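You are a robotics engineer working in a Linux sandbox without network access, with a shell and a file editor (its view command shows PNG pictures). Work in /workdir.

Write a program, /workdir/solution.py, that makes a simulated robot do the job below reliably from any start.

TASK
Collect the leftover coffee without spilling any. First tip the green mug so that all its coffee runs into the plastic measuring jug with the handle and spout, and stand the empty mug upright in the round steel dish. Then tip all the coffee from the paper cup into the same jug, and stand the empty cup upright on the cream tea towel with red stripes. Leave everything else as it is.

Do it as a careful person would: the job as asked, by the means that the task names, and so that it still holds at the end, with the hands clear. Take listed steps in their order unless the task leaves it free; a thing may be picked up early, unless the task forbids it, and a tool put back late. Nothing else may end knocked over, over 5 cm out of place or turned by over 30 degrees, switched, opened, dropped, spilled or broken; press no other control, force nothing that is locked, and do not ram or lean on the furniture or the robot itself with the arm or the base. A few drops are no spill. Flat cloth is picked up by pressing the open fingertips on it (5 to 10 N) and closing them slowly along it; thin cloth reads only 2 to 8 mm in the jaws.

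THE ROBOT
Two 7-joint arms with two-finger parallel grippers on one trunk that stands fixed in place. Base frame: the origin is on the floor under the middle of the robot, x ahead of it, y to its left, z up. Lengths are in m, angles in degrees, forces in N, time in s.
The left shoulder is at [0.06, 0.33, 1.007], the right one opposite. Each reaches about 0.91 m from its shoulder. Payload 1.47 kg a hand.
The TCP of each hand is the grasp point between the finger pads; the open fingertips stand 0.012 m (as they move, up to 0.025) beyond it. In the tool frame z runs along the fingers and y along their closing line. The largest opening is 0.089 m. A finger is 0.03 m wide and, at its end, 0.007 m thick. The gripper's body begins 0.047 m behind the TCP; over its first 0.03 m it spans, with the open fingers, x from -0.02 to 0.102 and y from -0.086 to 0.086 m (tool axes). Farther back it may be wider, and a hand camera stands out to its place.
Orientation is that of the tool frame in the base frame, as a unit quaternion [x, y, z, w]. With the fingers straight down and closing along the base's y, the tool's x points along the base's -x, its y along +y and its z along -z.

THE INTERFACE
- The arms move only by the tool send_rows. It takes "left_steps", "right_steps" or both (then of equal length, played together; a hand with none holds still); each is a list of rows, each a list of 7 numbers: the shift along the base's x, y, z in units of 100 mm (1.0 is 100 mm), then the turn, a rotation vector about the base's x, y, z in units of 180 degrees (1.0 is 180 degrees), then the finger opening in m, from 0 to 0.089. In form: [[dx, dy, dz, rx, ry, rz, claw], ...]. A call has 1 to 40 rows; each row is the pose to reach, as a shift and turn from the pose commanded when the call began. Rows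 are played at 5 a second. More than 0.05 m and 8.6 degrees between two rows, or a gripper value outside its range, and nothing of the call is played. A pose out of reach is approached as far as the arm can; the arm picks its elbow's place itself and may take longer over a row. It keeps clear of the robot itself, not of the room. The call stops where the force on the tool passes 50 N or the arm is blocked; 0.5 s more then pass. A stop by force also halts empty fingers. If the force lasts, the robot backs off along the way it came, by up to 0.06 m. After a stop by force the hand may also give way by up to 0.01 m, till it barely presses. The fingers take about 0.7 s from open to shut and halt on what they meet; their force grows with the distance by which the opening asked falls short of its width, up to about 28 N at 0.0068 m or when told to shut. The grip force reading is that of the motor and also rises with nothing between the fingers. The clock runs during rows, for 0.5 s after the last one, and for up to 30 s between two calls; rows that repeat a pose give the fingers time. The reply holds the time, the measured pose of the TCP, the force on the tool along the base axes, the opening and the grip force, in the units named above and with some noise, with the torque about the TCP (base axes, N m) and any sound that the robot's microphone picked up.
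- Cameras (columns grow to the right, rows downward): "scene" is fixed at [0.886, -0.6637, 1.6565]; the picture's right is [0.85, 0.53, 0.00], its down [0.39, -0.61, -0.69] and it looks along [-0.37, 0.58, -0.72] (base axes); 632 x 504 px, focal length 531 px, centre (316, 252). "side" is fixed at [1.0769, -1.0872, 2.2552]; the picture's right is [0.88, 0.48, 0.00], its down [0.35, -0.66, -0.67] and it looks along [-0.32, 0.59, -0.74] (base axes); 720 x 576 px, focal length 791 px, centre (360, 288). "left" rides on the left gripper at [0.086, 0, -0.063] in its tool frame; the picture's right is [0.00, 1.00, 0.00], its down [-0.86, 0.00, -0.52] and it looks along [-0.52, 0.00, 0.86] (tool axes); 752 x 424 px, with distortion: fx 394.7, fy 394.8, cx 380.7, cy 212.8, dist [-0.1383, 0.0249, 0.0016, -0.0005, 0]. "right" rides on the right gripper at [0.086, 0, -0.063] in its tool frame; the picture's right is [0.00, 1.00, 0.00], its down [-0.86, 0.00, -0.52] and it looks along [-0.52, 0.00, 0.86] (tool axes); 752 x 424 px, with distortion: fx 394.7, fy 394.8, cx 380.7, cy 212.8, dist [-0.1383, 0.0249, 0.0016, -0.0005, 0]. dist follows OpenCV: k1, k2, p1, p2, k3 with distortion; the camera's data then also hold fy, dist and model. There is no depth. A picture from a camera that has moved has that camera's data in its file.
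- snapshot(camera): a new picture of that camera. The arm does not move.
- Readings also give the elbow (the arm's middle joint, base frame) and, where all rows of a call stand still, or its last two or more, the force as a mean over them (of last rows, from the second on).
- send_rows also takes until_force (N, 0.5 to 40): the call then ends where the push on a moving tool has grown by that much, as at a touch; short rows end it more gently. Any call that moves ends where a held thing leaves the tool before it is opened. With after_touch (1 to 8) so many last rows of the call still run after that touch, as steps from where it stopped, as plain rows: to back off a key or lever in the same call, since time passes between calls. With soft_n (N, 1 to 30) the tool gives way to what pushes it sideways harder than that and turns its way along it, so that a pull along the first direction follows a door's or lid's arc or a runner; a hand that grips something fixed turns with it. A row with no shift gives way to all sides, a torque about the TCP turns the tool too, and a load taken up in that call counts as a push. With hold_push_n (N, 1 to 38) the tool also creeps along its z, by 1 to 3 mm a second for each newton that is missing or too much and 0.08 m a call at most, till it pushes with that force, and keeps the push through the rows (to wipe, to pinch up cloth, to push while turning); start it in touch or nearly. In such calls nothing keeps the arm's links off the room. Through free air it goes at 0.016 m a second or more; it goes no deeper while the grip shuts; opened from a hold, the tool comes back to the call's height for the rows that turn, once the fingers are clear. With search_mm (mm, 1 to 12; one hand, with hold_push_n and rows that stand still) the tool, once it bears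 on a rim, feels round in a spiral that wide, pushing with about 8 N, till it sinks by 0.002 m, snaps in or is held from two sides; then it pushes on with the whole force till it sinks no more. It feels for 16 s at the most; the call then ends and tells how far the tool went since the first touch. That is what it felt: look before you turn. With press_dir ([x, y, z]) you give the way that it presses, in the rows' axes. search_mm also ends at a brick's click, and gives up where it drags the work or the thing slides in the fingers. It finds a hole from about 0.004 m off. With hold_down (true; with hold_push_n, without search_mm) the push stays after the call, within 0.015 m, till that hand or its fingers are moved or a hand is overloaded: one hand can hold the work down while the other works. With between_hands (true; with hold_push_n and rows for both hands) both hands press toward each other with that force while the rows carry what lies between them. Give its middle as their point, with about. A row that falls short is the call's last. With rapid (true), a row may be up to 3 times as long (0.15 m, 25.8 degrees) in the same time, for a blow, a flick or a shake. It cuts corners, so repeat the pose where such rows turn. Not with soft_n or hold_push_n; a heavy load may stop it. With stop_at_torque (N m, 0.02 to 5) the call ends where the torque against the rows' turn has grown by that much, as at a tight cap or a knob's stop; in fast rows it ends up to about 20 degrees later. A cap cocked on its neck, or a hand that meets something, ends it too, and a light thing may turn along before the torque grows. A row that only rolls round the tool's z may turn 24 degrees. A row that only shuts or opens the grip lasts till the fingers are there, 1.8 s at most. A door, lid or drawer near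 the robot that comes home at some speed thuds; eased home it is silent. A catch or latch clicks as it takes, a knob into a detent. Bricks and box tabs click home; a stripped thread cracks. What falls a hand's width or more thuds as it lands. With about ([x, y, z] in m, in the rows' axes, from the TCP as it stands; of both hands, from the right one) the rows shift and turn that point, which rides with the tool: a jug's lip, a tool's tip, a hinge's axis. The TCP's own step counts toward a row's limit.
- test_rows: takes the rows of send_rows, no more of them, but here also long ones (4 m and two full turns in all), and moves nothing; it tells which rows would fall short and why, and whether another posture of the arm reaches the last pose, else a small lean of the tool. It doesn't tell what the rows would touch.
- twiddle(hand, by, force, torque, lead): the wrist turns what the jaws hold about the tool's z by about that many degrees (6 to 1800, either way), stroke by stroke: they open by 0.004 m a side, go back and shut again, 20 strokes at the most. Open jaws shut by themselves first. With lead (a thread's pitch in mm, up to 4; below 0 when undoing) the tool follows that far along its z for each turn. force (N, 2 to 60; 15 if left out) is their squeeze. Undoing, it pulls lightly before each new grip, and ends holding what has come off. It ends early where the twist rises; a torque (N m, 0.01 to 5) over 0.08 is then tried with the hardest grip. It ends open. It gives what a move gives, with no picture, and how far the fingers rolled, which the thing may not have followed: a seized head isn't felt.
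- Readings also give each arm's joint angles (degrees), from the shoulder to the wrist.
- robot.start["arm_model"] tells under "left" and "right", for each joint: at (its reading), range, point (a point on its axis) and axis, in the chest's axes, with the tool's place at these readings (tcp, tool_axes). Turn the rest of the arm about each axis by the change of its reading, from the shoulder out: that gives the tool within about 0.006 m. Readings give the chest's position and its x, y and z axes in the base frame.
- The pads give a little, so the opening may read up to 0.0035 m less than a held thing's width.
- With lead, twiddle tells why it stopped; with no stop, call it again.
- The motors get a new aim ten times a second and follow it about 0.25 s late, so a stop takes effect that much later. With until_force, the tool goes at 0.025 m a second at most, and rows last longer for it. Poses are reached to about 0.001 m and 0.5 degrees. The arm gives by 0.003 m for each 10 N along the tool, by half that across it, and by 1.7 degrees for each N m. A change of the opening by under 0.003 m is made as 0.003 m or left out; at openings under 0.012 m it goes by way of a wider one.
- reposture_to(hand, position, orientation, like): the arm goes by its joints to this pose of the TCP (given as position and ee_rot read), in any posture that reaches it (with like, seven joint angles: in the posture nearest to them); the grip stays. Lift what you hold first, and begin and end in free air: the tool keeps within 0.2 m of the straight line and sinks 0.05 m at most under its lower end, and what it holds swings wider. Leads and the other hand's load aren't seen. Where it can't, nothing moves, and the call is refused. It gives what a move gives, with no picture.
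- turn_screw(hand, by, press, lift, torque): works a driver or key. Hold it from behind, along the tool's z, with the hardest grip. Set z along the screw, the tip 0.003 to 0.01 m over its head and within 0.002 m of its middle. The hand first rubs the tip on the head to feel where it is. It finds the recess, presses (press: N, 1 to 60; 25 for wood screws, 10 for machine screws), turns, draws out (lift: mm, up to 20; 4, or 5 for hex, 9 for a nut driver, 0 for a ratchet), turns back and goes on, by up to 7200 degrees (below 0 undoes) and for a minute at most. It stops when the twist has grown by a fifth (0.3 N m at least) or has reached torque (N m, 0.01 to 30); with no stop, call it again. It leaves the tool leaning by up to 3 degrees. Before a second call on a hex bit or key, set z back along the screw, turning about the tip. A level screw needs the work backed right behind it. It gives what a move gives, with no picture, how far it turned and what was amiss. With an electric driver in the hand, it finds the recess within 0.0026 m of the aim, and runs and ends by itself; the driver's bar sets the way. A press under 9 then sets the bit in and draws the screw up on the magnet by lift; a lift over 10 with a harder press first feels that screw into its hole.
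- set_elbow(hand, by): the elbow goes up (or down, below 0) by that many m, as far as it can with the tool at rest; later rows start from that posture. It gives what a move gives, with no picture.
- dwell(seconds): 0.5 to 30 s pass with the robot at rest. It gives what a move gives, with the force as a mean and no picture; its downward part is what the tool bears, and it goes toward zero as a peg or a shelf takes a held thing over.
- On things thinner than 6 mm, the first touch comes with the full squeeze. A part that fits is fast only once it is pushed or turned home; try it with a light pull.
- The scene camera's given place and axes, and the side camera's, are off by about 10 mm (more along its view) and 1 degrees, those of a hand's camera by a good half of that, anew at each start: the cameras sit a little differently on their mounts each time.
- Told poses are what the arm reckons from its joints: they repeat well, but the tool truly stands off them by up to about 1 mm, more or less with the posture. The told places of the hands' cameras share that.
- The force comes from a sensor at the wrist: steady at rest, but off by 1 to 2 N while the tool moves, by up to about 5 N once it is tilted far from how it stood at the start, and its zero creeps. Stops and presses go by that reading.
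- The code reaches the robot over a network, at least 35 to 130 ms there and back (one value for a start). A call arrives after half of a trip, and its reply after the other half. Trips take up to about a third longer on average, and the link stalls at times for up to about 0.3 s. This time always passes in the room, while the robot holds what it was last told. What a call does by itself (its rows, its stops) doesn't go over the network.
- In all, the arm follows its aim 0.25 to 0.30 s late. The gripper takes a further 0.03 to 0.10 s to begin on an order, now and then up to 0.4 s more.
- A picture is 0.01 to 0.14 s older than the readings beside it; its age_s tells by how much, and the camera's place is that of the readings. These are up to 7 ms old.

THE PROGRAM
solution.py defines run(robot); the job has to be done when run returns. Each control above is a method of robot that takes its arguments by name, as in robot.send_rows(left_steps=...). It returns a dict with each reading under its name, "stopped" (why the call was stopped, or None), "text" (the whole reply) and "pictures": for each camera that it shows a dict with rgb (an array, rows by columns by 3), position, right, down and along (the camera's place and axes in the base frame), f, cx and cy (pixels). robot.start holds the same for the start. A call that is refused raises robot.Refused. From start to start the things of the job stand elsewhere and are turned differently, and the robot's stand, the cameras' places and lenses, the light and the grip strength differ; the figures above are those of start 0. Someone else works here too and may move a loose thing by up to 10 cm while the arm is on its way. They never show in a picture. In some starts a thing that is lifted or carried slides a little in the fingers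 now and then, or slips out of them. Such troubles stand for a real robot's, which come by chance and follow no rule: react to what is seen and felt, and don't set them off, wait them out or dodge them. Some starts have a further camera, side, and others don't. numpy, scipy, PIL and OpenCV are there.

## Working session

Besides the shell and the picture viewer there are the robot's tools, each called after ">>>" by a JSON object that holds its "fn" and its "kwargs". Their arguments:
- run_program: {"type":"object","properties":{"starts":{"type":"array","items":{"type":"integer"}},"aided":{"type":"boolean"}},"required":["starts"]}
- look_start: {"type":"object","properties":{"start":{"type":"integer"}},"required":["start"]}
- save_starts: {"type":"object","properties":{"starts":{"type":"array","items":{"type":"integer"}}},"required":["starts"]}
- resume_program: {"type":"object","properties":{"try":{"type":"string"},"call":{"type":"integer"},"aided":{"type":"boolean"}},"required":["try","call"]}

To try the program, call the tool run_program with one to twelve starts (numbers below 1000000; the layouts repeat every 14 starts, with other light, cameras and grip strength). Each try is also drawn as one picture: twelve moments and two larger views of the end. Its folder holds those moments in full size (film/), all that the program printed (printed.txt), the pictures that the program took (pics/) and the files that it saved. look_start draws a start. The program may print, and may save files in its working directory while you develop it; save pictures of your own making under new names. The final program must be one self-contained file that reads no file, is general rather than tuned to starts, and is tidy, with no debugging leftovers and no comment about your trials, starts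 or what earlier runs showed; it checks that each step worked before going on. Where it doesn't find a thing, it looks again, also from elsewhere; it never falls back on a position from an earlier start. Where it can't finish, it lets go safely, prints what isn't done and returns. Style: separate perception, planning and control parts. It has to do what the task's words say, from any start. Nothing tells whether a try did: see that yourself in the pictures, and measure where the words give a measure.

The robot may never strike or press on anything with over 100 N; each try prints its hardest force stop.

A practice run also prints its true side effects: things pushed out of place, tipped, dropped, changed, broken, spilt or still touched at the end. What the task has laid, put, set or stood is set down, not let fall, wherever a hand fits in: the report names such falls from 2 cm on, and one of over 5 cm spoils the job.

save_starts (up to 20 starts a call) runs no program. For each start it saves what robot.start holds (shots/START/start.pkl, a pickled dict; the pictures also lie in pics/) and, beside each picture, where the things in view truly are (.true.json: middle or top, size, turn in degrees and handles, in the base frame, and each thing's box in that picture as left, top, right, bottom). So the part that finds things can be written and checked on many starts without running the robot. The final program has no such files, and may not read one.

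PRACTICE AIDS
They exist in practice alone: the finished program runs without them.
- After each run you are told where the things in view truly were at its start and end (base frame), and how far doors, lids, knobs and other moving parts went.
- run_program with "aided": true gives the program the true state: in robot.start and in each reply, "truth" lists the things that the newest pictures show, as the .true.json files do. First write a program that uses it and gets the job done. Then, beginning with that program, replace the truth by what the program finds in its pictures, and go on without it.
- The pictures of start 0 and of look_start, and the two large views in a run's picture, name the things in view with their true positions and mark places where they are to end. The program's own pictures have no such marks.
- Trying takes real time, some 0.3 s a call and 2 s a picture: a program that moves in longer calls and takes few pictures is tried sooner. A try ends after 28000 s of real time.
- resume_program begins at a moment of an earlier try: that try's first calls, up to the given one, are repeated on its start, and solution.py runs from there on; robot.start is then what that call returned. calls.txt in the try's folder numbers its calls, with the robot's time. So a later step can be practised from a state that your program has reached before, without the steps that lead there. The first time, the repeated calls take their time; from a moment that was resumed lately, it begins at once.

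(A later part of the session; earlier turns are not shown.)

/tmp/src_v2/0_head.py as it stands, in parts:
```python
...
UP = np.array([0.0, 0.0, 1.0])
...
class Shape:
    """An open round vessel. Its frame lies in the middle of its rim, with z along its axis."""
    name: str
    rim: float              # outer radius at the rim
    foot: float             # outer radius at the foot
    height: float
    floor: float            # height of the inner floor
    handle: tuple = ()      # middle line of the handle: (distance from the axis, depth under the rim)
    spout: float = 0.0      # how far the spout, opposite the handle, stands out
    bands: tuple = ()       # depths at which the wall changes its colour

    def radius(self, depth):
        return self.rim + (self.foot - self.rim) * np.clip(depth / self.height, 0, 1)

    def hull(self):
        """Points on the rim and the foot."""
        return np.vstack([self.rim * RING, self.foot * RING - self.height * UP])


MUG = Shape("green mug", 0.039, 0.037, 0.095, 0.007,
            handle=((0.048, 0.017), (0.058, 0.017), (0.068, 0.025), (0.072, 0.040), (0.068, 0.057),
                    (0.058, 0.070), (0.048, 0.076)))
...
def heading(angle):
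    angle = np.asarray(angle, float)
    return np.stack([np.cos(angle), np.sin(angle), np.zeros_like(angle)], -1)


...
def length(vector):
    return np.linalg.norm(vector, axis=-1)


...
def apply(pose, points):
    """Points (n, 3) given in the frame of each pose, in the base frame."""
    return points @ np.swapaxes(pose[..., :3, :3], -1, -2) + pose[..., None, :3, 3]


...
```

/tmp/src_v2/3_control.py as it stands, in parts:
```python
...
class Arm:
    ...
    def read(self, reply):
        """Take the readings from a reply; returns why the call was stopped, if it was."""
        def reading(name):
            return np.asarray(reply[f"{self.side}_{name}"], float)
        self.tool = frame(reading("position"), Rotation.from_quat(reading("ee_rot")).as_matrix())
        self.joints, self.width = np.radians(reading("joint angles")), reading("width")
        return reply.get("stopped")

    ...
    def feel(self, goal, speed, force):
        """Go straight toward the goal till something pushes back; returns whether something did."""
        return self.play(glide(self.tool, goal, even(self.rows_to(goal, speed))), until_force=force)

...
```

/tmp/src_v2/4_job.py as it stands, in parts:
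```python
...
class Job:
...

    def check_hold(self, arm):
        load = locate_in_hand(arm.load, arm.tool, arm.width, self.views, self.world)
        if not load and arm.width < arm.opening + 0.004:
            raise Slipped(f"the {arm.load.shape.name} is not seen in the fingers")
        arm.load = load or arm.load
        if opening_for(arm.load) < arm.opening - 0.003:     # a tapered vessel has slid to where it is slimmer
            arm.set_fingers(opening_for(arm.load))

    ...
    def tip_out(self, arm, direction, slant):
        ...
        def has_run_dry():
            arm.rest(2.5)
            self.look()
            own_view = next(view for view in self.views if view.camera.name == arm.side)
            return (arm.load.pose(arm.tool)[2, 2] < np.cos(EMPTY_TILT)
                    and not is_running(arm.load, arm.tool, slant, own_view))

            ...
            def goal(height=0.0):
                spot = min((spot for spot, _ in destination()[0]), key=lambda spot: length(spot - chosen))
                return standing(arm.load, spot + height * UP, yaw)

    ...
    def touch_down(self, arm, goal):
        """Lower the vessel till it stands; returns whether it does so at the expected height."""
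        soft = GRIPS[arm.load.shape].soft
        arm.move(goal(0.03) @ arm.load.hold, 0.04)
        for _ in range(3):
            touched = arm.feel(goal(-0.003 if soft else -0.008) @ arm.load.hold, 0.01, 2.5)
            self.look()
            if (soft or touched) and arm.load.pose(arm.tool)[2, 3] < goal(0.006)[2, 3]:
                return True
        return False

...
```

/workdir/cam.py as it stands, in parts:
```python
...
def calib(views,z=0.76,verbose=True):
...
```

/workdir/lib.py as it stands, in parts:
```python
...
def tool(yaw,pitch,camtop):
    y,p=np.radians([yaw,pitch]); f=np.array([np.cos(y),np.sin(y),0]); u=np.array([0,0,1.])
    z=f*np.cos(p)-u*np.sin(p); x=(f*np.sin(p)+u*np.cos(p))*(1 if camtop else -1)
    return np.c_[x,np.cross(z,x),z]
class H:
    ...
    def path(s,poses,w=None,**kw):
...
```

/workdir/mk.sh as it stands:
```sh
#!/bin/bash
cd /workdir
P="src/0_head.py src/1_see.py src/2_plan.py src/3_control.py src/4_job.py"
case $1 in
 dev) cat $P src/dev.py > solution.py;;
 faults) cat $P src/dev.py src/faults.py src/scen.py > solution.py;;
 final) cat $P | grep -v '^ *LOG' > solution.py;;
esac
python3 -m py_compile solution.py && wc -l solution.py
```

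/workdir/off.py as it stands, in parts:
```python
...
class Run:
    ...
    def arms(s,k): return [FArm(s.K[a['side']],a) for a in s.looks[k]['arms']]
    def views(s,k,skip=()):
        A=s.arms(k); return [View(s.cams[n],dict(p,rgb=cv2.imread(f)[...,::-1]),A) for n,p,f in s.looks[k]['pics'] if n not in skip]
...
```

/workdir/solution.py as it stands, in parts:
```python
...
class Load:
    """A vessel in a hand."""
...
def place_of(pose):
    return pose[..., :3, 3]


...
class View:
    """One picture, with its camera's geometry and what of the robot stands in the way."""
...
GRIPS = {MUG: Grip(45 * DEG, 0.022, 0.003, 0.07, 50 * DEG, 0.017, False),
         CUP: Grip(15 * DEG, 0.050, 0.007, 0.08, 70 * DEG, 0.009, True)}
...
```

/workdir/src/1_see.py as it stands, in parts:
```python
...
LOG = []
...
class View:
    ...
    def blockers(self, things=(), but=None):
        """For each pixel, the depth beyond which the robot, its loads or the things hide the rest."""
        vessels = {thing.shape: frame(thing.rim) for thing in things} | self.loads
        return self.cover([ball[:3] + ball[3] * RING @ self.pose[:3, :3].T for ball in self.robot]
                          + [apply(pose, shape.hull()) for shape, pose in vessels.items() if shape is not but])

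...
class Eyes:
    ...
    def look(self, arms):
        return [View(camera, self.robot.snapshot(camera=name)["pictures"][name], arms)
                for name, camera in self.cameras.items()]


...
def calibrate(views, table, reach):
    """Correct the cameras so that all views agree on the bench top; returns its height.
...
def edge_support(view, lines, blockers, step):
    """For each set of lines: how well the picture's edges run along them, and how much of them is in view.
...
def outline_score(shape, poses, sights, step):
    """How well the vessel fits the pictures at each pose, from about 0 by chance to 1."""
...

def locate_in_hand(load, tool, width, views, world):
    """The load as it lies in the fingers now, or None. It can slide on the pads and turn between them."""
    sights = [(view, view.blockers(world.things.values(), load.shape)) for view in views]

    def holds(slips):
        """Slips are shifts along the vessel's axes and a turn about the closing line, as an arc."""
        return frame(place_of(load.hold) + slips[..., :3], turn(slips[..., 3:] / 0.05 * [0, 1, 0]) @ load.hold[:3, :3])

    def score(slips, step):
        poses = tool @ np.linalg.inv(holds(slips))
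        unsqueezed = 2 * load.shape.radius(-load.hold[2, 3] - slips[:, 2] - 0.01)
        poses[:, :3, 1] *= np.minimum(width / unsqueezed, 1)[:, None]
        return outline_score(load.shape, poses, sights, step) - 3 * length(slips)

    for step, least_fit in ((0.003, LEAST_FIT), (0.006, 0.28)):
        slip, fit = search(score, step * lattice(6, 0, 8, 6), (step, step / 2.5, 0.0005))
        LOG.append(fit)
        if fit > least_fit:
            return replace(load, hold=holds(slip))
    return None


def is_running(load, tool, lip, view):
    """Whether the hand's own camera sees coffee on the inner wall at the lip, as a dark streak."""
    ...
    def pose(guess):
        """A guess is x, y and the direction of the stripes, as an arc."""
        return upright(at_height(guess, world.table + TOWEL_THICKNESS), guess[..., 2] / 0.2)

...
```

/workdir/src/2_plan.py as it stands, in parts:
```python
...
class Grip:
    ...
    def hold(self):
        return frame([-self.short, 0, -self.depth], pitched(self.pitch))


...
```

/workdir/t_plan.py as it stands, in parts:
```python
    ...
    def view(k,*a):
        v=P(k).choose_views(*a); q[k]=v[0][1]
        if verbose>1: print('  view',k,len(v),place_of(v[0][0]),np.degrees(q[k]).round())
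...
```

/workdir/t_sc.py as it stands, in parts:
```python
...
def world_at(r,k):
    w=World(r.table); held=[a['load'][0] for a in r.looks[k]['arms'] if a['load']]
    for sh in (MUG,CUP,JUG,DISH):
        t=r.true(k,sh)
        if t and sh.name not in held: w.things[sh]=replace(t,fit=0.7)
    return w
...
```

```bash
cd /workdir && cp -r src src_v1 && python3 - <<'E'
import re
def sub(f,a,b):
    s=open(f).read(); assert s.count(a)==1,(f,a,s.count(a)); open(f,'w').write(s.replace(a,b))
sub('src/0_head.py','''    bands: tuple = ()       # depths at which the wall changes its colour
''','''    bands: tuple = ()       # depths at which the wall changes its colour
    dark_floor: float = 0.0     # radius of the inner floor, if it stands out from the wall
''')
sub('src/0_head.py','''MUG = Shape("green mug", 0.039, 0.037, 0.095, 0.007,
''','''MUG = Shape("green mug", 0.039, 0.037, 0.095, 0.007, dark_floor=0.035,
''')
sub('src/1_see.py','''def locate_in_hand(load, tool, width, views, world):
    """The load as it lies in the fingers now, or None. It can slide on the pads and turn between them."""
    sights = [(view, view.blockers(world.things.values(), load.shape)) for view in views]
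''','''def locate_in_hand(load, tool, width, views, world, floor_view=None):
    """The load as it lies in the fingers now, or None. It can slide on the pads and turn between them.

    The floor view looks into the vessel when it is empty; the floor's place under the rim tells how it leans.
    """
    shape = load.shape
    sights = [(view, view.blockers(world.things.values(), shape)) for view in views]
    floor = shape.dark_floor * heading(np.linspace(0, 2 * np.pi, 25)) - (shape.height - shape.floor) * UP
''')
sub('src/1_see.py','''        unsqueezed = 2 * load.shape.radius(-load.hold[2, 3] - slips[:, 2] - 0.01)
        poses[:, :3, 1] *= np.minimum(width / unsqueezed, 1)[:, None]
        return outline_score(load.shape, poses, sights, step) - 3 * length(slips)
''','''        unsqueezed = 2 * shape.radius(-load.hold[2, 3] - slips[:, 2] - 0.01)
        poses[:, :3, 1] *= np.minimum(width / unsqueezed, 1)[:, None]
        fit = outline_score(shape, poses, sights, step)
        if floor_view and shape.dark_floor:
            lines = apply(poses, floor)[:, None]
            fit = 0.7 * fit + 0.3 * edge_support(floor_view, lines, dict(sights)[floor_view], step)[0]
        return fit - 3 * length(slips)
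''')
sub('src/4_job.py','''    def check_hold(self, arm):
        load = locate_in_hand(arm.load, arm.tool, arm.width, self.views, self.world)
''','''    def own_view(self, arm):
        return next(view for view in self.views if view.camera.name == arm.side)

    def check_hold(self, arm):
        floor_view = self.own_view(arm) if arm.load.shape in self.emptied else None
        load = locate_in_hand(arm.load, arm.tool, arm.width, self.views, self.world, floor_view)
''')
sub('src/4_job.py','''            own_view = next(view for view in self.views if view.camera.name == arm.side)
''','')
sub('src/4_job.py','not is_running(arm.load, arm.tool, slant, own_view))','not is_running(arm.load, arm.tool, slant, self.own_view(arm)))')
sub('src/4_job.py','''        """Lower the vessel till it stands; returns whether it does so at the expected height."""
''','''        """Lower the vessel till it stands; returns whether it does so at about the expected height.

        A touch that comes a little early counts only when it is felt again at the same height.
        """
''')
sub('src/4_job.py','''            touched = arm.feel(goal(-0.003 if soft else -0.008) @ arm.load.hold, 0.01, 2.5)
            self.look()
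            if (soft or touched) and arm.load.pose(arm.tool)[2, 3] < goal(0.006)[2, 3]:
''','''            height = arm.tool[2, 3]
            touched = arm.feel(goal(-0.003 if soft else -0.008) @ arm.load.hold, 0.01, 2.5)
            again = touched and arm.tool[2, 3] > height - 0.002
            self.look()
            if (soft or touched) and arm.load.pose(arm.tool)[2, 3] < goal(0.014 if again else 0.006)[2, 3]:
''')
E
cat > t_floor2.py <<'E'
from t_sc import *
E={}
for d in sorted(glob.glob('runs/009*'))+sorted(glob.glob('runs/008*')):
    if not os.path.exists(d+'/calib.pkl'): continue
    r=Run(d); r.calibrate(); cur={}; rows={}
    for k in range(3,len(r.looks)):
        for a in r.arms(k):
            if a.load and a.load.shape is MUG and 'put_down' in r.looks[k]['stack']:
                for skip in ((),('side',)):
                    V=r.views(k,skip); w=world_at(r,k); own=[v for v in V if v.camera.name==a.side][0]
                    for fl in (None,own):
                        key=(skip,bool(fl)); L=cur.setdefault(key,a.load); L=cur[key]=locate_in_hand(L,a.tool,a.width,V,w,fl) or L
                        t=r.looks[k]['truth']['mug']; P=L.pose(a.tool)
                        c=apply(P,(0.019*heading(L.handle)-MUG.height/2*UP)[None])[0]; e=(c-np.array(t['centre']))@P[:3,:3]*1000
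                        et=np.degrees(np.arccos(min(1,P[2,2])))-t['tilt']; E.setdefault(key,[]).append([*e,et])
                        rows.setdefault(key,[]).append('%d(%.0f,%.0f|%.0f)'%(LOG[-1]*100,e[0],e[2],et))
    print(d[5:],' || '.join(' '.join(rows[k]) for k in rows if k[0]),flush=True)
for k,e in E.items(): e=np.array(e); print(k,'rms',np.sqrt((e**2).mean(0)),'max',np.abs(e).max(0))
E
python3 t_floor2.py
```

```text
009_start101 79(-2,2|1) 76(-2,0|0) 74(-0,1|0) 68(-1,0|1) || 81(-1,-0|-0) 81(-2,-0|0) 79(-1,0|1) 62(-0,2|0)
009_start102 78(-1,1|-1) 78(-1,1|1) 75(-2,1|4) 71(-3,1|4) || 81(-0,1|-0) 82(1,-1|-1) 80(-0,-1|0) 65(-0,3|0)
009_start103 72(1,-0|0) 68(-1,0|4) 66(-0,-2|-3) 66(-1,-2|-3) || 74(1,0|0) 75(1,-0|0) 74(2,-1|0) 62(2,1|1)
009_start104 79(-1,1|1) 77(-1,0|-0) 73(-1,-0|-1) 64(-1,-0|-0) || 83(-1,0|-0) 82(-1,-0|-0) 80(-1,-1|-1) 58(-1,1|0)
009_start105 77(-2,0|0) 75(-2,0|-1) 73(-1,2|0) 66(-4,1|2) || 74(-1,-0|-1) 76(-2,-0|-0) 73(-2,-0|0) 49(-4,9|1)
009_start106 73(-1,1|0) 61(3,-2|5) 66(2,-2|5) 57(-1,8|11) || 74(-1,1|0) 66(-0,1|-1) 70(-1,-0|0) 48(-3,8|-1)
009_start107 71(1,-0|0) 72(5,4|5) 71(6,2|1) 62(6,3|-2) || 78(1,-1|1) 74(2,0|1) 73(1,-0|-0) 56(-1,7|-1)
009_start108 60(-2,4|-1) 62(-3,6|2) 60(4,2|-0) 54(-2,12|4) || 67(-1,4|-1) 68(0,4|1) 68(0,3|1) 53(-0,3|0)
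008_start10 76(-2,-1|-0) 67(-1,-0|1) 66(-1,-0|1) 56(-1,0|0) || 81(-2,-1|-0) 75(-1,-1|1) 73(-1,0|1) 65(-1,1|0)
008_start12 76(-0,-0|1) 77(1,0|-0) 72(-1,1|1) 70(0,0|0) || 80(1,0|-0) 81(1,1|0) 79(1,0|0) 65(1,2|0)
008_start13 73(1,-2|1) 71(2,-1|2) 74(3,-0|-1) 59(-0,-2|6) || 78(1,-2|1) 76(3,-1|1) 77(3,-1|-0) 59(2,4|-1)
008_start18 79(-2,1|0) 76(-1,2|-2) 75(-4,1|-3) 69(-3,1|-3) || 81(-1,1|-0) 81(-1,0|-0) 79(-1,0|-1) 62(-2,5|0)
008_start3 75(-2,-1|1) 73(1,-2|1) 69(-1,-1|-1) 62(-1,-2|1) || 70(-2,-1|1) 69(-1,-2|1) 67(-1,-1|1) 46(-2,-2|2)
008_start9 65(-1,1|-2) 75(3,2|6) 75(4,3|5) 62(5,1|-0) || 65(-1,1|-0) 70(-0,0|0) 65(-1,2|-1) 53(-2,3|-1)
((), False) rms [2.38 1.74 2.66 2.28] max [ 9.04  6.01 12.34  9.53]
((), True) rms [1.42 1.76 2.04 0.67] max [3.51 5.61 7.47 2.4 ]
(('side',), False) rms [2.39 1.76 2.51 2.81] max [ 6.42  5.71 11.99 10.95]
(('side',), True) rms [1.44 1.78 2.42 0.66] max [3.97 5.61 8.85 1.66]
```

```bash
cd /workdir && python3 - <<'E'
def sub(f,a,b):
    s=open(f).read(); assert s.count(a)==1,(f,a,s.count(a)); open(f,'w').write(s.replace(a,b))
sub('src/1_see.py','''            lines = apply(poses, floor)[:, None]
            fit = 0.7 * fit + 0.3 * edge_support(floor_view, lines, dict(sights)[floor_view], step)[0]
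''','''            lines, fingers = apply(poses, floor)[:, None], floor_view.blockers(but=shape)
            fit = 0.7 * fit + 0.3 * edge_support(floor_view, lines, fingers, step)[0]
''')
E
time python3 t_floor2.py
```

```text
009_start101 79(-2,2|1) 76(-2,0|0) 74(-0,1|0) 68(-1,0|1) || 81(-1,-0|-0) 81(-2,-0|0) 79(-1,0|1) 74(-1,-1|1)
009_start102 78(-1,1|-1) 78(-1,1|1) 75(-2,1|4) 71(-3,1|4) || 81(-0,1|-0) 82(1,-1|-1) 80(-0,-1|0) 78(-0,-1|1)
009_start103 72(1,-0|0) 68(-1,0|4) 66(-0,-2|-3) 66(-1,-2|-3) || 74(1,0|0) 75(1,-0|0) 74(2,-1|0) 74(1,-1|0)
009_start104 79(-1,1|1) 77(-1,0|-0) 73(-1,-0|-1) 64(-1,-0|-0) || 83(-1,0|-0) 82(-1,-0|-0) 80(-1,-1|-1) 73(-1,-0|-0)
009_start105 77(-2,0|0) 75(-2,0|-1) 73(-1,2|0) 66(-4,1|2) || 74(-1,-0|-1) 76(-2,-0|-0) 73(-2,-0|0) 70(-2,-0|0)
009_start106 73(-1,1|0) 61(3,-2|5) 66(2,-2|5) 57(-1,8|11) || 74(-1,1|0) 66(-0,1|-1) 70(-1,-0|0) 60(2,2|4)
009_start107 71(1,-0|0) 72(5,4|5) 71(6,2|1) 62(6,3|-2) || 78(1,-1|1) 74(2,0|1) 73(1,-0|-0) 56(-1,0|-2)
009_start108 60(-2,4|-1) 62(-3,6|2) 60(4,2|-0) 54(-2,12|4) || 67(-1,4|-1) 68(0,4|1) 68(0,3|1) 61(-0,3|0)
008_start10 76(-2,-1|-0) 67(-1,-0|1) 66(-1,-0|1) 56(-1,0|0) || 81(-2,-1|-0) 75(-1,-1|1) 73(-1,0|1) 67(-1,-0|0)
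008_start12 76(-0,-0|1) 77(1,0|-0) 72(-1,1|1) 70(0,0|0) || 80(1,0|-0) 81(1,1|0) 79(1,0|0) 76(2,0|0)
008_start13 73(1,-2|1) 71(2,-1|2) 74(3,-0|-1) 59(-0,-2|6) || 78(1,-2|1) 76(3,-1|1) 77(3,-1|-0) 71(3,-0|0)
008_start18 79(-2,1|0) 76(-1,2|-2) 75(-4,1|-3) 69(-3,1|-3) || 81(-1,1|-0) 81(-1,0|-0) 79(-1,0|-1) 74(-1,0|-1)
008_start3 75(-2,-1|1) 73(1,-2|1) 69(-1,-1|-1) 62(-1,-2|1) || 70(-2,-1|1) 69(-1,-2|1) 67(-1,-1|1) 61(-1,-2|0)
008_start9 65(-1,1|-2) 75(3,2|6) 75(4,3|5) 62(5,1|-0) || 65(-1,1|-0) 70(-0,0|0) 65(-1,2|-1) 61(-0,-2|0)
((), False) rms [2.38 1.74 2.66 2.28] max [ 9.04  6.01 12.34  9.53]
((), True) rms [1.29 1.76 1.18 0.46] max [2.84 5.61 4.18 1.47]
(('side',), False) rms [2.39 1.76 2.51 2.81] max [ 6.42  5.71 11.99 10.95]
(('side',), True) rms [1.31 1.76 1.23 0.88] max [2.98 5.61 4.04 4.3 ]
real	1m45.593s
user	1m45.416s
sys	0m0.588s
```

```bash
cd /workdir && cat > t_floor3.py <<'E'
from t_sc import *
F={False:[],True:[]}
for d in sorted(glob.glob('runs/009*')):
    r=Run(d); r.calibrate(); ks=[k for k in range(1,len(r.looks)) if not r.arms(k)[0].load and 'mug' in r.looks[k]['truth']]
    for k in ks[:4]+ks[5:8]:
        a=r.arms(k)[0]; w=world_at(r,k)
        if length(w.things[MUG].rim-place_of(a.tool))<0.1: continue
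        a.load=L=Load(MUG,GRIPS[MUG].hold(),0.); A=[a,r.arms(k)[1]]
        V=[View(r.cams[n],dict(p,rgb=cv2.imread(f)[...,::-1]),A) for n,p,f in r.looks[k]['pics']]; own=[v for v in V if v.camera.name=='left'][0]
        for fl in (None,own):
            LOG.clear(); locate_in_hand(L,a.tool,0.061,V,w,fl); F[bool(fl)].append(max(LOG))
for k in F: print(k,len(F[k]),np.sort(F[k])[[0,len(F[k])//2,-5,-4,-3,-2,-1]])
E
time python3 t_floor3.py; ./mk.sh final; awk 'length>120' solution.py; diff good_v1.py solution.py
```

```text
False 48 [0.07 0.18 0.23 0.23 0.24 0.27 0.28]
True 48 [0.06 0.16 0.27 0.28 0.3  0.33 0.34]
1497 solution.py
41a42
>     dark_floor: float = 0.0     # radius of the inner floor, if it stands out from the wall
51c52
< MUG = Shape("green mug", 0.039, 0.037, 0.095, 0.007,
---
> MUG = Shape("green mug", 0.039, 0.037, 0.095, 0.007, dark_floor=0.035,
549,551c550,557
< def locate_in_hand(load, tool, width, views, world):
<     """The load as it lies in the fingers now, or None. It can slide on the pads and turn between them."""
<     sights = [(view, view.blockers(world.things.values(), load.shape)) for view in views]
---
> def locate_in_hand(load, tool, width, views, world, floor_view=None):
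>     """The load as it lies in the fingers now, or None. It can slide on the pads and turn between them.
> 
>     The floor view looks into the vessel when it is empty; the floor's place under the rim tells how it leans.
>     """
>     shape = load.shape
>     sights = [(view, view.blockers(world.things.values(), shape)) for view in views]
>     floor = shape.dark_floor * heading(np.linspace(0, 2 * np.pi, 25)) - (shape.height - shape.floor) * UP
559c565
<         unsqueezed = 2 * load.shape.radius(-load.hold[2, 3] - slips[:, 2] - 0.01)
---
>         unsqueezed = 2 * shape.radius(-load.hold[2, 3] - slips[:, 2] - 0.01)
561c567,571
<         return outline_score(load.shape, poses, sights, step) - 3 * length(slips)
---
>         fit = outline_score(shape, poses, sights, step)
>         if floor_view and shape.dark_floor:
>             lines, fingers = apply(poses, floor)[:, None], floor_view.blockers(but=shape)
>             fit = 0.7 * fit + 0.3 * edge_support(floor_view, lines, fingers, step)[0]
>         return fit - 3 * length(slips)
1214a1225,1227
>     def own_view(self, arm):
>         return next(view for view in self.views if view.camera.name == arm.side)
> 
1216c1229,1230
<         load = locate_in_hand(arm.load, arm.tool, arm.width, self.views, self.world)
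---
>         floor_view = self.own_view(arm) if arm.load.shape in self.emptied else None
>         load = locate_in_hand(arm.load, arm.tool, arm.width, self.views, self.world, floor_view)
1343d1356
<             own_view = next(view for view in self.views if view.camera.name == arm.side)
1345c1358
<                     and not is_running(arm.load, arm.tool, slant, own_view))
---
>                     and not is_running(arm.load, arm.tool, slant, self.own_view(arm)))
1384c1397,1400
<         """Lower the vessel till it stands; returns whether it does so at the expected height."""
---
>         """Lower the vessel till it stands; returns whether it does so at about the expected height.
> 
>         A touch that comes a little early counts only when it is felt again at the same height.
>         """
1387a1404
>             height = arm.tool[2, 3]
1388a1406
>             again = touched and arm.tool[2, 3] > height - 0.002
1390c1408
<             if (soft or touched) and arm.load.pose(arm.tool)[2, 3] < goal(0.006)[2, 3]:
---
>             if (soft or touched) and arm.load.pose(arm.tool)[2, 3] < goal(0.014 if again else 0.006)[2, 3]:
real	1m24.393s
user	1m24.281s
sys	0m0.308s
```

```bash
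cd /workdir && python3 - <<'E'
def sub(f,a,b):
    s=open(f).read(); assert s.count(a)==1,(f,a,s.count(a)); open(f,'w').write(s.replace(a,b))
sub('src/1_see.py','''            fit = 0.7 * fit + 0.3 * edge_support(floor_view, lines, fingers, step)[0]
''','''            fit *= 0.5 + 0.6 * edge_support(floor_view, lines, fingers, step)[0]
''')
E
(python3 t_floor3.py > v/f3.txt &) ; python3 t_floor2.py; cat v/f3.txt
```

```text
009_start101 79(-2,2|1) 76(-2,0|0) 74(-0,1|0) 68(-1,0|1) || 79(-1,1|-0) 80(-2,-0|0) 78(-1,0|1) 70(-1,-0|0)
009_start102 78(-1,1|-1) 78(-1,1|1) 75(-2,1|4) 71(-3,1|4) || 81(-1,0|0) 82(0,-1|-1) 80(-0,-1|0) 75(-0,-1|0)
009_start103 72(1,-0|0) 68(-1,0|4) 66(-0,-2|-3) 66(-1,-2|-3) || 71(1,-0|0) 72(1,-1|0) 71(2,-1|0) 70(1,-1|0)
009_start104 79(-1,1|1) 77(-1,0|-0) 73(-1,-0|-1) 64(-1,-0|-0) || 84(-1,0|-0) 82(-1,-0|-0) 78(-1,-1|-1) 69(-1,0|-0)
009_start105 77(-2,0|0) 75(-2,0|-1) 73(-1,2|0) 66(-4,1|2) || 70(-1,-0|-1) 73(-2,-0|-0) 69(-2,-0|0) 64(-2,-0|0)
009_start106 73(-1,1|0) 61(3,-2|5) 66(2,-2|5) 57(-1,8|11) || 71(-1,1|0) 59(-0,1|-1) 64(-1,-0|0) 51(2,2|4)
009_start107 71(1,-0|0) 72(5,4|5) 71(6,2|1) 62(6,3|-2) || 76(1,-1|1) 73(1,1|0) 69(1,-0|-0) 47(2,4|4)
009_start108 60(-2,4|-1) 62(-3,6|2) 60(4,2|-0) 54(-2,12|4) || 61(-1,5|-1) 65(0,3|0) 62(0,3|1) 50(-0,3|0)
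008_start10 76(-2,-1|-0) 67(-1,-0|1) 66(-1,-0|1) 56(-1,0|0) || 80(-2,-1|-0) 73(-1,-1|1) 69(-1,-0|0) 58(-1,-0|0)
008_start12 76(-0,-0|1) 77(1,0|-0) 72(-1,1|1) 70(0,0|0) || 79(1,0|-0) 82(1,1|0) 78(1,1|0) 74(2,1|0)
008_start13 73(1,-2|1) 71(2,-1|2) 74(3,-0|-1) 59(-0,-2|6) || 77(1,-2|1) 75(2,-2|1) 75(3,-1|0) 65(3,-1|0)
008_start18 79(-2,1|0) 76(-1,2|-2) 75(-4,1|-3) 69(-3,1|-3) || 81(-1,1|-0) 81(-1,0|-0) 79(-2,-0|-1) 71(-1,0|-0)
008_start3 75(-2,-1|1) 73(1,-2|1) 69(-1,-1|-1) 62(-1,-2|1) || 64(-2,-0|2) 63(-1,-1|0) 61(-1,-1|0) 53(-1,-2|0)
008_start9 65(-1,1|-2) 75(3,2|6) 75(4,3|5) 62(5,1|-0) || 58(-1,1|-0) 64(-0,0|0) 58(-1,2|-1) 52(-0,-2|0)
((), False) rms [2.38 1.74 2.66 2.28] max [ 9.04  6.01 12.34  9.53]
((), True) rms [1.26 1.75 1.92 0.59] max [2.8  5.61 8.4  1.55]
(('side',), False) rms [2.39 1.76 2.51 2.81] max [ 6.42  5.71 11.99 10.95]
(('side',), True) rms [1.3  1.74 1.32 0.96] max [2.93 5.81 4.54 4.3 ]
False 48 [0.07 0.18 0.23 0.23 0.24 0.27 0.28]
True 48 [0.01 0.09 0.13 0.14 0.16 0.16 0.18]
```

```bash
cd /workdir && ./mk.sh final && awk 'length>120' solution.py; grep -n 'LOG\|pickle\|open(' solution.py; python3 -m pyflakes solution.py 2>/dev/null; sed -n 548,578p solution.py
```

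```text
1497 solution.py


def locate_in_hand(load, tool, width, views, world, floor_view=None):
    """The load as it lies in the fingers now, or None. It can slide on the pads and turn between them.

    The floor view looks into the vessel when it is empty; the floor's place under the rim tells how it leans.
    """
    shape = load.shape
    sights = [(view, view.blockers(world.things.values(), shape)) for view in views]
    floor = shape.dark_floor * heading(np.linspace(0, 2 * np.pi, 25)) - (shape.height - shape.floor) * UP

    def holds(slips):
        """Slips are shifts along the vessel's axes and a turn about the closing line, as an arc."""
        return frame(place_of(load.hold) + slips[..., :3], turn(slips[..., 3:] / 0.05 * [0, 1, 0]) @ load.hold[:3, :3])

    def score(slips, step):
        poses = tool @ np.linalg.inv(holds(slips))
        unsqueezed = 2 * shape.radius(-load.hold[2, 3] - slips[:, 2] - 0.01)
        poses[:, :3, 1] *= np.minimum(width / unsqueezed, 1)[:, None]
        fit = outline_score(shape, poses, sights, step)
        if floor_view and shape.dark_floor:
            lines, fingers = apply(poses, floor)[:, None], floor_view.blockers(but=shape)
            fit *= 0.5 + 0.6 * edge_support(floor_view, lines, fingers, step)[0]
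        return fit - 3 * length(slips)

    for step, least_fit in ((0.003, LEAST_FIT), (0.006, 0.28)):
        slip, fit = search(score, step * lattice(6, 0, 8, 6), (step, step / 2.5, 0.0005))
        if fit > least_fit:
            return replace(load, hold=holds(slip))
    return None
```

>>> {"fn": "run_program", "kwargs": {"starts": [48211,2011,3023,3024,70001,70002,70003]}}

```text
start 48211: the program ran to its end; ended at 259 s after 175 calls; force stops 0; side effects: none; picture: runs/015_start48211/film.png
truly, at the start (base frame, m): mug middle [0.382, 0.148, 0.807], turned -13.0 degrees; measuring jug middle [0.416, -0.152, 0.832], turned -9.0 degrees; parts dish top [0.414, 0.441, 0.774], turned 23.0 degrees; paper cup middle [0.507, -0.505, 0.816], turned 164.0 degrees; striped linen tea towel middle [0.791, 0.05, 0.761], its own corners [[0.581, 0.355, 0.761], [0.584, -0.245, 0.761], [1.007, -0.248, 0.761], [1.003, 0.351, 0.762]], 100% lying open
truly, at the end (base frame, m): mug middle [0.421, 0.453, 0.821], turned 68.0 degrees; measuring jug middle [0.416, -0.152, 0.832], turned -9.0 degrees; parts dish top [0.414, 0.441, 0.774], turned 23.0 degrees; paper cup middle [0.708, 0.049, 0.817], turned -158.0 degrees; striped linen tea towel middle [0.791, 0.05, 0.761], its own corners [[0.581, 0.355, 0.761], [0.584, -0.245, 0.761], [1.007, -0.248, 0.761], [1.003, 0.351, 0.762]], 100% lying open; white slider pen middle [0.69, -0.346, 0.769], turned -92.0 degrees; steel carabiner middle [0.619, -0.329, 0.767], turned -82.0 degrees; blue slider pen middle [0.716, -0.35, 0.769], turned -87.0 degrees; carabiner gate middle [0.606, -0.33, 0.767], turned to -0.0 degrees (shut 0.0, open 32.0); orange slider pen middle [0.663, -0.352, 0.769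], turned -86.0 degrees; white pen thumb slider middle [0.69, -0.356, 0.776], slid to 0.0 (shut 0.0, open 0.008); blue pen thumb slider middle [0.716, -0.36, 0.776], slid to 0.0 (shut 0.0, open 0.008); orange pen thumb slider middle [0.664, -0.362, 0.776], slid to 0.0 (shut 0.0, open 0.008); steel parts dish middle [0.414, 0.441, 0.781], turned 23.0 degrees; turntable key middle [0.766, -0.368, 0.777], slid to -0.0 (shut 0.0, open 0.002); turntable platter middle [0.848, -0.368, 0.792], turned to -0.0 degrees (shut 0.0, open 360.0)
truly, parts that move: tare key slides from 0 (shut) to 2 (open) mm: -0 at the start, -0 to -0 on the way, -0 at the end; scale power key slides from 0 (shut) to 2 (open) mm: -0 at the start, -0 to -0 on the way, -0 at the end; gauge zero key slides from 0 (shut) to 2 (open) mm: -0 at the start, -0 to -0 on the way, -0 at the end; gauge power key slides from 0 (shut) to 2 (open) mm: -0 at the start, -0 to -0 on the way, -0 at the end; contact arm turns from 0 (shut) to 78 (open) degrees: -0 at the start, -0 to -0 on the way, -0 at the end; lifting lever turns from 0 (shut) to 38 (open) degrees: -0 at the start, -0 to -0 on the way, -0 at the end; fob light button slides from 0 (shut) to 2 (open) mm: -0 at the start, -0 to -0 on the way, -0 at the end; carabiner gate turns from 0 (shut) to 32 (open) degrees: -0 at the start, -0 to -0 on the way, -0 at the end
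Done.

start 2011: the program ran to its end; ended at 253 s after 178 calls; force stops 0; side effects: none; picture: runs/015_start2011/film.png
truly, at the start (base frame, m): mug middle [0.382, 0.148, 0.807], turned -13.0 degrees; measuring jug middle [0.416, -0.152, 0.832], turned -9.0 degrees; parts dish top [0.414, 0.441, 0.774], turned 23.0 degrees; paper cup middle [0.507, -0.505, 0.816], turned 164.0 degrees; striped linen tea towel middle [0.791, 0.05, 0.761], its own corners [[0.581, 0.355, 0.761], [0.584, -0.245, 0.761], [1.006, -0.249, 0.761], [1.004, 0.351, 0.762]], 100% lying open
truly, at the end (base frame, m): mug middle [0.421, 0.451, 0.821], turned 68.0 degrees; measuring jug middle [0.416, -0.152, 0.832], turned -9.0 degrees; parts dish top [0.414, 0.441, 0.774], turned 23.0 degrees; paper cup middle [0.715, 0.05, 0.817], turned -124.0 degrees; striped linen tea towel middle [0.791, 0.05, 0.761], its own corners [[0.581, 0.355, 0.761], [0.584, -0.245, 0.761], [1.006, -0.249, 0.761], [1.004, 0.351, 0.762]], 100% lying open; white slider pen middle [0.69, -0.346, 0.769], turned -92.0 degrees; blue slider pen middle [0.716, -0.35, 0.769], turned -87.0 degrees; steel carabiner middle [0.619, -0.329, 0.767], turned -82.0 degrees; carabiner gate middle [0.606, -0.33, 0.767], turned to -0.0 degrees (shut 0.0, open 32.0); white pen thumb slider middle [0.69, -0.356, 0.776], slid to 0.0 (shut 0.0, open 0.008); orange slider pen middle [0.663, -0.352, 0.769], turned -86.0 degrees; blue pen thumb slider middle [0.716, -0.36, 0.776], slid to 0.0 (shut 0.0, open 0.008); steel parts dish middle [0.414, 0.441, 0.781], turned 23.0 degrees; orange pen thumb slider middle [0.664, -0.362, 0.776], slid to 0.0 (shut 0.0, open 0.008); turntable key middle [0.766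, -0.368, 0.777], slid to -0.0 (shut 0.0, open 0.002); turntable platter middle [0.848, -0.368, 0.792], turned to -0.0 degrees (shut 0.0, open 360.0)
truly, parts that move: tare key slides from 0 (shut) to 2 (open) mm: -0 at the start, -0 to -0 on the way, -0 at the end; scale power key slides from 0 (shut) to 2 (open) mm: -0 at the start, -0 to -0 on the way, -0 at the end; gauge zero key slides from 0 (shut) to 2 (open) mm: -0 at the start, -0 to -0 on the way, -0 at the end; gauge power key slides from 0 (shut) to 2 (open) mm: -0 at the start, -0 to -0 on the way, -0 at the end; contact arm turns from 0 (shut) to 78 (open) degrees: -0 at the start, -0 to -0 on the way, -0 at the end; lifting lever turns from 0 (shut) to 38 (open) degrees: -0 at the start, -0 to -0 on the way, -0 at the end; fob light button slides from 0 (shut) to 2 (open) mm: -0 at the start, -0 to -0 on the way, -0 at the end; carabiner gate turns from 0 (shut) to 32 (open) degrees: -0 at the start, -0 to -0 on the way, -0 at the end
Done.

start 3023: the program ran to its end; ended at 266 s after 180 calls; force stops 0; side effects: none; picture: runs/015_start3023/film.png
truly, at the start (base frame, m): mug middle [0.441, 0.272, 0.807], turned -6.0 degrees; measuring jug middle [0.466, -0.121, 0.832], turned -45.0 degrees; parts dish top [0.51, 0.559, 0.774], turned -96.0 degrees; paper cup middle [0.42, -0.481, 0.816], turned 34.0 degrees; striped linen tea towel middle [0.841, 0.05, 0.761], its own corners [[0.631, 0.355, 0.761], [0.634, -0.245, 0.761], [1.056, -0.249, 0.761], [1.054, 0.351, 0.762]], 100% lying open
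truly, at the end (base frame, m): mug middle [0.52, 0.564, 0.821], turned 39.0 degrees; measuring jug middle [0.466, -0.121, 0.832], turned -45.0 degrees; parts dish top [0.51, 0.559, 0.774], turned -96.0 degrees; paper cup middle [0.827, 0.054, 0.817], turned 155.0 degrees; striped linen tea towel middle [0.841, 0.05, 0.761], its own corners [[0.631, 0.355, 0.761], [0.634, -0.245, 0.761], [1.056, -0.249, 0.761], [1.054, 0.351, 0.762]], 100% lying open; lifting lever middle [0.91, 0.368, 0.851], turned to -0.0 degrees (shut 0.0, open 38.0)
truly, parts that move: tare key slides from 0 (shut) to 2 (open) mm: -0 at the start, -0 to -0 on the way, -0 at the end; scale power key slides from 0 (shut) to 2 (open) mm: -0 at the start, -0 to -0 on the way, -0 at the end; gauge zero key slides from 0 (shut) to 2 (open) mm: -0 at the start, -0 to -0 on the way, -0 at the end; gauge power key slides from 0 (shut) to 2 (open) mm: -0 at the start, -0 to -0 on the way, -0 at the end; fob light button slides from 0 (shut) to 2 (open) mm: -0 at the start, -0 to -0 on the way, -0 at the end; carabiner gate turns from 0 (shut) to 32 (open) degrees: -0 at the start, -0 to -0 on the way, -0 at the end; orange pen thumb slider slides from 0 (shut) to 8 (open) mm: 0 at the start, 0 to 0 on the way, 0 at the end; white pen thumb slider slides from 0 (shut) to 8 (open) mm: 0 at the start, 0 to 0 on the way, 0 at the end
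Done.

start 3024: the program ran to its end; ended at 252 s after 176 calls; force stops 0; side effects: none; picture: runs/015_start3024/film.png
truly, at the start (base frame, m): mug middle [0.533, 0.232, 0.807], turned 171.0 degrees; measuring jug middle [0.559, 0.024, 0.832], turned 2.0 degrees; parts dish top [0.545, 0.42, 0.774], turned 2.0 degrees; paper cup middle [0.534, -0.407, 0.816], turned 73.0 degrees; striped linen tea towel middle [0.891, 0.1, 0.761], its own corners [[0.681, 0.405, 0.761], [0.684, -0.195, 0.761], [1.106, -0.199, 0.761], [1.104, 0.401, 0.762]], 100% lying open
truly, at the end (base frame, m): mug middle [0.539, 0.409, 0.821], turned -130.0 degrees; measuring jug middle [0.559, 0.024, 0.832], turned 2.0 degrees; parts dish top [0.545, 0.42, 0.774], turned 2.0 degrees; paper cup middle [0.879, -0.026, 0.817], turned 169.0 degrees; striped linen tea towel middle [0.891, 0.1, 0.761], its own corners [[0.681, 0.405, 0.761], [0.684, -0.195, 0.761], [1.106, -0.199, 0.761], [1.104, 0.401, 0.762]], 100% lying open; steel parts dish middle [0.545, 0.42, 0.781], turned 2.0 degrees; white slider pen middle [0.79, -0.296, 0.769], turned -92.0 degrees; steel carabiner middle [0.719, -0.279, 0.767], turned -82.0 degrees; blue slider pen middle [0.816, -0.3, 0.769], turned -87.0 degrees; carabiner gate middle [0.706, -0.28, 0.767], turned to -0.0 degrees (shut 0.0, open 32.0); orange slider pen middle [0.763, -0.302, 0.769], turned -86.0 degrees; white pen thumb slider middle [0.79, -0.306, 0.776], slid to 0.0 (shut 0.0, open 0.008); blue pen thumb slider middle [0.816, -0.31, 0.776], slid to 0.0 (shut 0.0, open 0.008); orange pen thumb slider middle [0.764, -0.312, 0.776], slid to 0.0 (shut 0.0, open 0.008); turntable key middle [0.866, -0.318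, 0.777], slid to -0.0 (shut 0.0, open 0.002); capsule cap middle [0.72, -0.347, 0.802], turned -90.0 degrees
truly, parts that move: tare key slides from 0 (shut) to 2 (open) mm: -0 at the start, -0 to -0 on the way, -0 at the end; scale power key slides from 0 (shut) to 2 (open) mm: -0 at the start, -0 to -0 on the way, -0 at the end; fob light button slides from 0 (shut) to 2 (open) mm: -0 at the start, -0 to -0 on the way, -0 at the end; carabiner gate turns from 0 (shut) to 32 (open) degrees: -0 at the start, -0 to -0 on the way, -0 at the end; orange pen thumb slider slides from 0 (shut) to 8 (open) mm: 0 at the start, 0 to 0 on the way, 0 at the end; white pen thumb slider slides from 0 (shut) to 8 (open) mm: 0 at the start, 0 to 0 on the way, 0 at the end; blue pen thumb slider slides from 0 (shut) to 8 (open) mm: 0 at the start, 0 to 0 on the way, 0 at the end; turntable key slides from 0 (shut) to 2 (open) mm: -0 at the start, -0 to -0 on the way, -0 at the end
Done.

start 70001: the program ran to its end; ended at 244 s after 176 calls; force stops 0; side effects: none; picture: runs/015_start70001/film.png
truly, at the start (base frame, m): mug middle [0.504, 0.186, 0.807], turned 15.0 degrees; measuring jug middle [0.558, -0.139, 0.832], turned -88.0 degrees; parts dish top [0.472, 0.487, 0.774], turned 19.0 degrees; paper cup middle [0.494, -0.402, 0.816], turned -75.0 degrees; striped linen tea towel middle [0.841, 0.05, 0.761], its own corners [[0.631, 0.355, 0.761], [0.634, -0.245, 0.761], [1.057, -0.248, 0.761], [1.053, 0.351, 0.762]], 100% lying open
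truly, at the end (base frame, m): mug middle [0.475, 0.498, 0.821], turned 77.0 degrees; measuring jug middle [0.558, -0.139, 0.832], turned -88.0 degrees; parts dish top [0.472, 0.487, 0.774], turned 19.0 degrees; paper cup middle [0.767, -0.077, 0.817], turned -90.0 degrees; striped linen tea towel middle [0.841, 0.05, 0.761], its own corners [[0.631, 0.355, 0.761], [0.634, -0.245, 0.761], [1.057, -0.248, 0.761], [1.053, 0.351, 0.762]], 100% lying open; white slider pen middle [0.74, -0.346, 0.769], turned -92.0 degrees; blue slider pen middle [0.766, -0.35, 0.769], turned -87.0 degrees; white pen thumb slider middle [0.74, -0.356, 0.776], slid to 0.0 (shut 0.0, open 0.008); steel carabiner middle [0.669, -0.329, 0.767], turned -82.0 degrees; orange slider pen middle [0.713, -0.352, 0.769], turned -86.0 degrees; blue pen thumb slider middle [0.766, -0.36, 0.776], slid to 0.0 (shut 0.0, open 0.008); carabiner gate middle [0.656, -0.33, 0.767], turned to -0.0 degrees (shut 0.0, open 32.0); orange pen thumb slider middle [0.714, -0.362, 0.776], slid to 0.0 (shut 0.0, open 0.008); turntable key middle [0.816, -0.368, 0.777], slid to -0.0 (shut 0.0, open 0.002); capsule cap middle [0.67, -0.397, 0.802], turned -90.0 degrees; felt tray middle [0.715, -0.382, 0.768], turned -90.0 degrees
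truly, parts that move: tare key slides from 0 (shut) to 2 (open) mm: -0 at the start, -0 to -0 on the way, -0 at the end; scale power key slides from 0 (shut) to 2 (open) mm: -0 at the start, -0 to -0 on the way, -0 at the end; gauge zero key slides from 0 (shut) to 2 (open) mm: -0 at the start, -0 to -0 on the way, -0 at the end; gauge power key slides from 0 (shut) to 2 (open) mm: -0 at the start, -0 to -0 on the way, -0 at the end; fob light button slides from 0 (shut) to 2 (open) mm: -0 at the start, -0 to -0 on the way, -0 at the end; carabiner gate turns from 0 (shut) to 32 (open) degrees: -0 at the start, -0 to -0 on the way, -0 at the end; orange pen thumb slider slides from 0 (shut) to 8 (open) mm: 0 at the start, 0 to 0 on the way, 0 at the end; white pen thumb slider slides from 0 (shut) to 8 (open) mm: 0 at the start, 0 to 0 on the way, 0 at the end
Done.

start 70002: the program ran to its end; ended at 244 s after 175 calls; force stops 0; side effects: none; picture: runs/015_start70002/film.png
truly, at the start (base frame, m): mug middle [0.437, 0.153, 0.807], turned -76.0 degrees; measuring jug middle [0.467, -0.048, 0.832], turned -135.0 degrees; parts dish top [0.486, 0.4, 0.774], turned -102.0 degrees; paper cup middle [0.419, -0.384, 0.816], turned 62.0 degrees; striped linen tea towel middle [0.791, 0.05, 0.761], its own corners [[0.581, 0.355, 0.761], [0.584, -0.245, 0.761], [1.006, -0.249, 0.761], [1.004, 0.351, 0.762]], 100% lying open
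truly, at the end (base frame, m): mug middle [0.497, 0.395, 0.821], turned -28.0 degrees; measuring jug middle [0.467, -0.048, 0.832], turned -135.0 degrees; parts dish top [0.486, 0.4, 0.774], turned -102.0 degrees; paper cup middle [0.778, 0.055, 0.817], turned 25.0 degrees; striped linen tea towel middle [0.791, 0.05, 0.761], its own corners [[0.581, 0.355, 0.761], [0.584, -0.245, 0.761], [1.006, -0.249, 0.761], [1.004, 0.351, 0.762]], 100% lying open; steel parts dish middle [0.486, 0.4, 0.781], turned -102.0 degrees; tare key middle [0.626, 0.416, 0.777], slid to -0.0 (shut 0.0, open 0.002); scale power key middle [0.63, 0.484, 0.777], slid to -0.0 (shut 0.0, open 0.002); show case lid middle [1.077, -0.02, 0.79], turned to -0.0 degrees (shut 0.0, open 100.0); pocket scale middle [0.672, 0.448, 0.769], turned -93.0 degrees; show case middle [1.078, -0.02, 0.773], turned -90.0 degrees; blue slider pen middle [0.716, -0.35, 0.769], turned -87.0 degrees; white slider pen middle [0.69, -0.346, 0.769], turned -92.0 degrees; blue pen thumb slider middle [0.716, -0.36, 0.776], slid to 0.0 (shut 0.0, open 0.008); white pen thumb slider middle [0.69, -0.356, 0.776], slid to 0.0 (shut 0.0, open 0.008); steel carabiner middle [0.619, -0.329, 0.767], turned -82.0 degrees
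truly, parts that move: tare key slides from 0 (shut) to 2 (open) mm: -0 at the start, -0 to -0 on the way, -0 at the end; scale power key slides from 0 (shut) to 2 (open) mm: -0 at the start, -0 to -0 on the way, -0 at the end; gauge zero key slides from 0 (shut) to 2 (open) mm: -0 at the start, -0 to -0 on the way, -0 at the end; gauge power key slides from 0 (shut) to 2 (open) mm: -0 at the start, -0 to -0 on the way, -0 at the end; contact arm turns from 0 (shut) to 78 (open) degrees: -0 at the start, -0 to -0 on the way, -0 at the end; lifting lever turns from 0 (shut) to 38 (open) degrees: -0 at the start, -0 to -0 on the way, -0 at the end; fob light button slides from 0 (shut) to 2 (open) mm: -0 at the start, -0 to -0 on the way, -0 at the end; carabiner gate turns from 0 (shut) to 32 (open) degrees: -0 at the start, -0 to -0 on the way, -0 at the end
Done.

start 70003: the program ran to its end; ended at 252 s after 179 calls; force stops 0; side effects: none; picture: runs/015_start70003/film.png
truly, at the start (base frame, m): mug middle [0.414, 0.223, 0.807], turned 82.0 degrees; measuring jug middle [0.509, -0.059, 0.832], turned 11.0 degrees; parts dish top [0.453, 0.541, 0.774], turned 60.0 degrees; paper cup middle [0.561, -0.473, 0.816], turned -67.0 degrees; striped linen tea towel middle [0.841, 0.05, 0.761], its own corners [[0.631, 0.355, 0.761], [0.634, -0.245, 0.761], [1.056, -0.249, 0.761], [1.054, 0.351, 0.762]], 100% lying open
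truly, at the end (base frame, m): mug middle [0.451, 0.546, 0.821], turned 133.0 degrees; measuring jug middle [0.509, -0.059, 0.832], turned 11.0 degrees; parts dish top [0.453, 0.541, 0.774], turned 60.0 degrees; paper cup middle [0.762, 0.053, 0.817], turned -31.0 degrees; striped linen tea towel middle [0.841, 0.05, 0.761], its own corners [[0.631, 0.355, 0.761], [0.634, -0.245, 0.761], [1.056, -0.249, 0.761], [1.054, 0.351, 0.762]], 100% lying open; tare key middle [0.676, 0.416, 0.777], slid to -0.0 (shut 0.0, open 0.002); steel carabiner middle [0.669, -0.329, 0.767], turned -82.0 degrees; white slider pen middle [0.74, -0.346, 0.769], turned -92.0 degrees; blue slider pen middle [0.766, -0.35, 0.769], turned -87.0 degrees; orange slider pen middle [0.713, -0.352, 0.769], turned -86.0 degrees; scale power key middle [0.68, 0.484, 0.777], slid to -0.0 (shut 0.0, open 0.002); steel parts dish middle [0.453, 0.541, 0.781], turned 60.0 degrees; turntable key middle [0.816, -0.368, 0.777], slid to -0.0 (shut 0.0, open 0.002); pocket scale middle [0.722, 0.448, 0.769], turned -93.0 degrees; capsule cap middle [0.67, -0.397, 0.802], turned -90.0 degrees; felt tray middle [0.715, -0.382, 0.768], turned -90.0 degrees
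truly, parts that move: tare key slides from 0 (shut) to 2 (open) mm: -0 at the start, -0 to -0 on the way, -0 at the end; scale power key slides from 0 (shut) to 2 (open) mm: -0 at the start, -0 to -0 on the way, -0 at the end; gauge zero key slides from 0 (shut) to 2 (open) mm: -0 at the start, -0 to -0 on the way, -0 at the end; gauge power key slides from 0 (shut) to 2 (open) mm: -0 at the start, -0 to -0 on the way, -0 at the end; fob light button slides from 0 (shut) to 2 (open) mm: -0 at the start, -0 to -0 on the way, -0 at the end; carabiner gate turns from 0 (shut) to 32 (open) degrees: -0 at the start, -0 to -0 on the way, -0 at the end; orange pen thumb slider slides from 0 (shut) to 8 (open) mm: 0 at the start, 0 to 0 on the way, 0 at the end; turntable key slides from 0 (shut) to 2 (open) mm: -0 at the start, -0 to -0 on the way, -0 at the end
Done.
```

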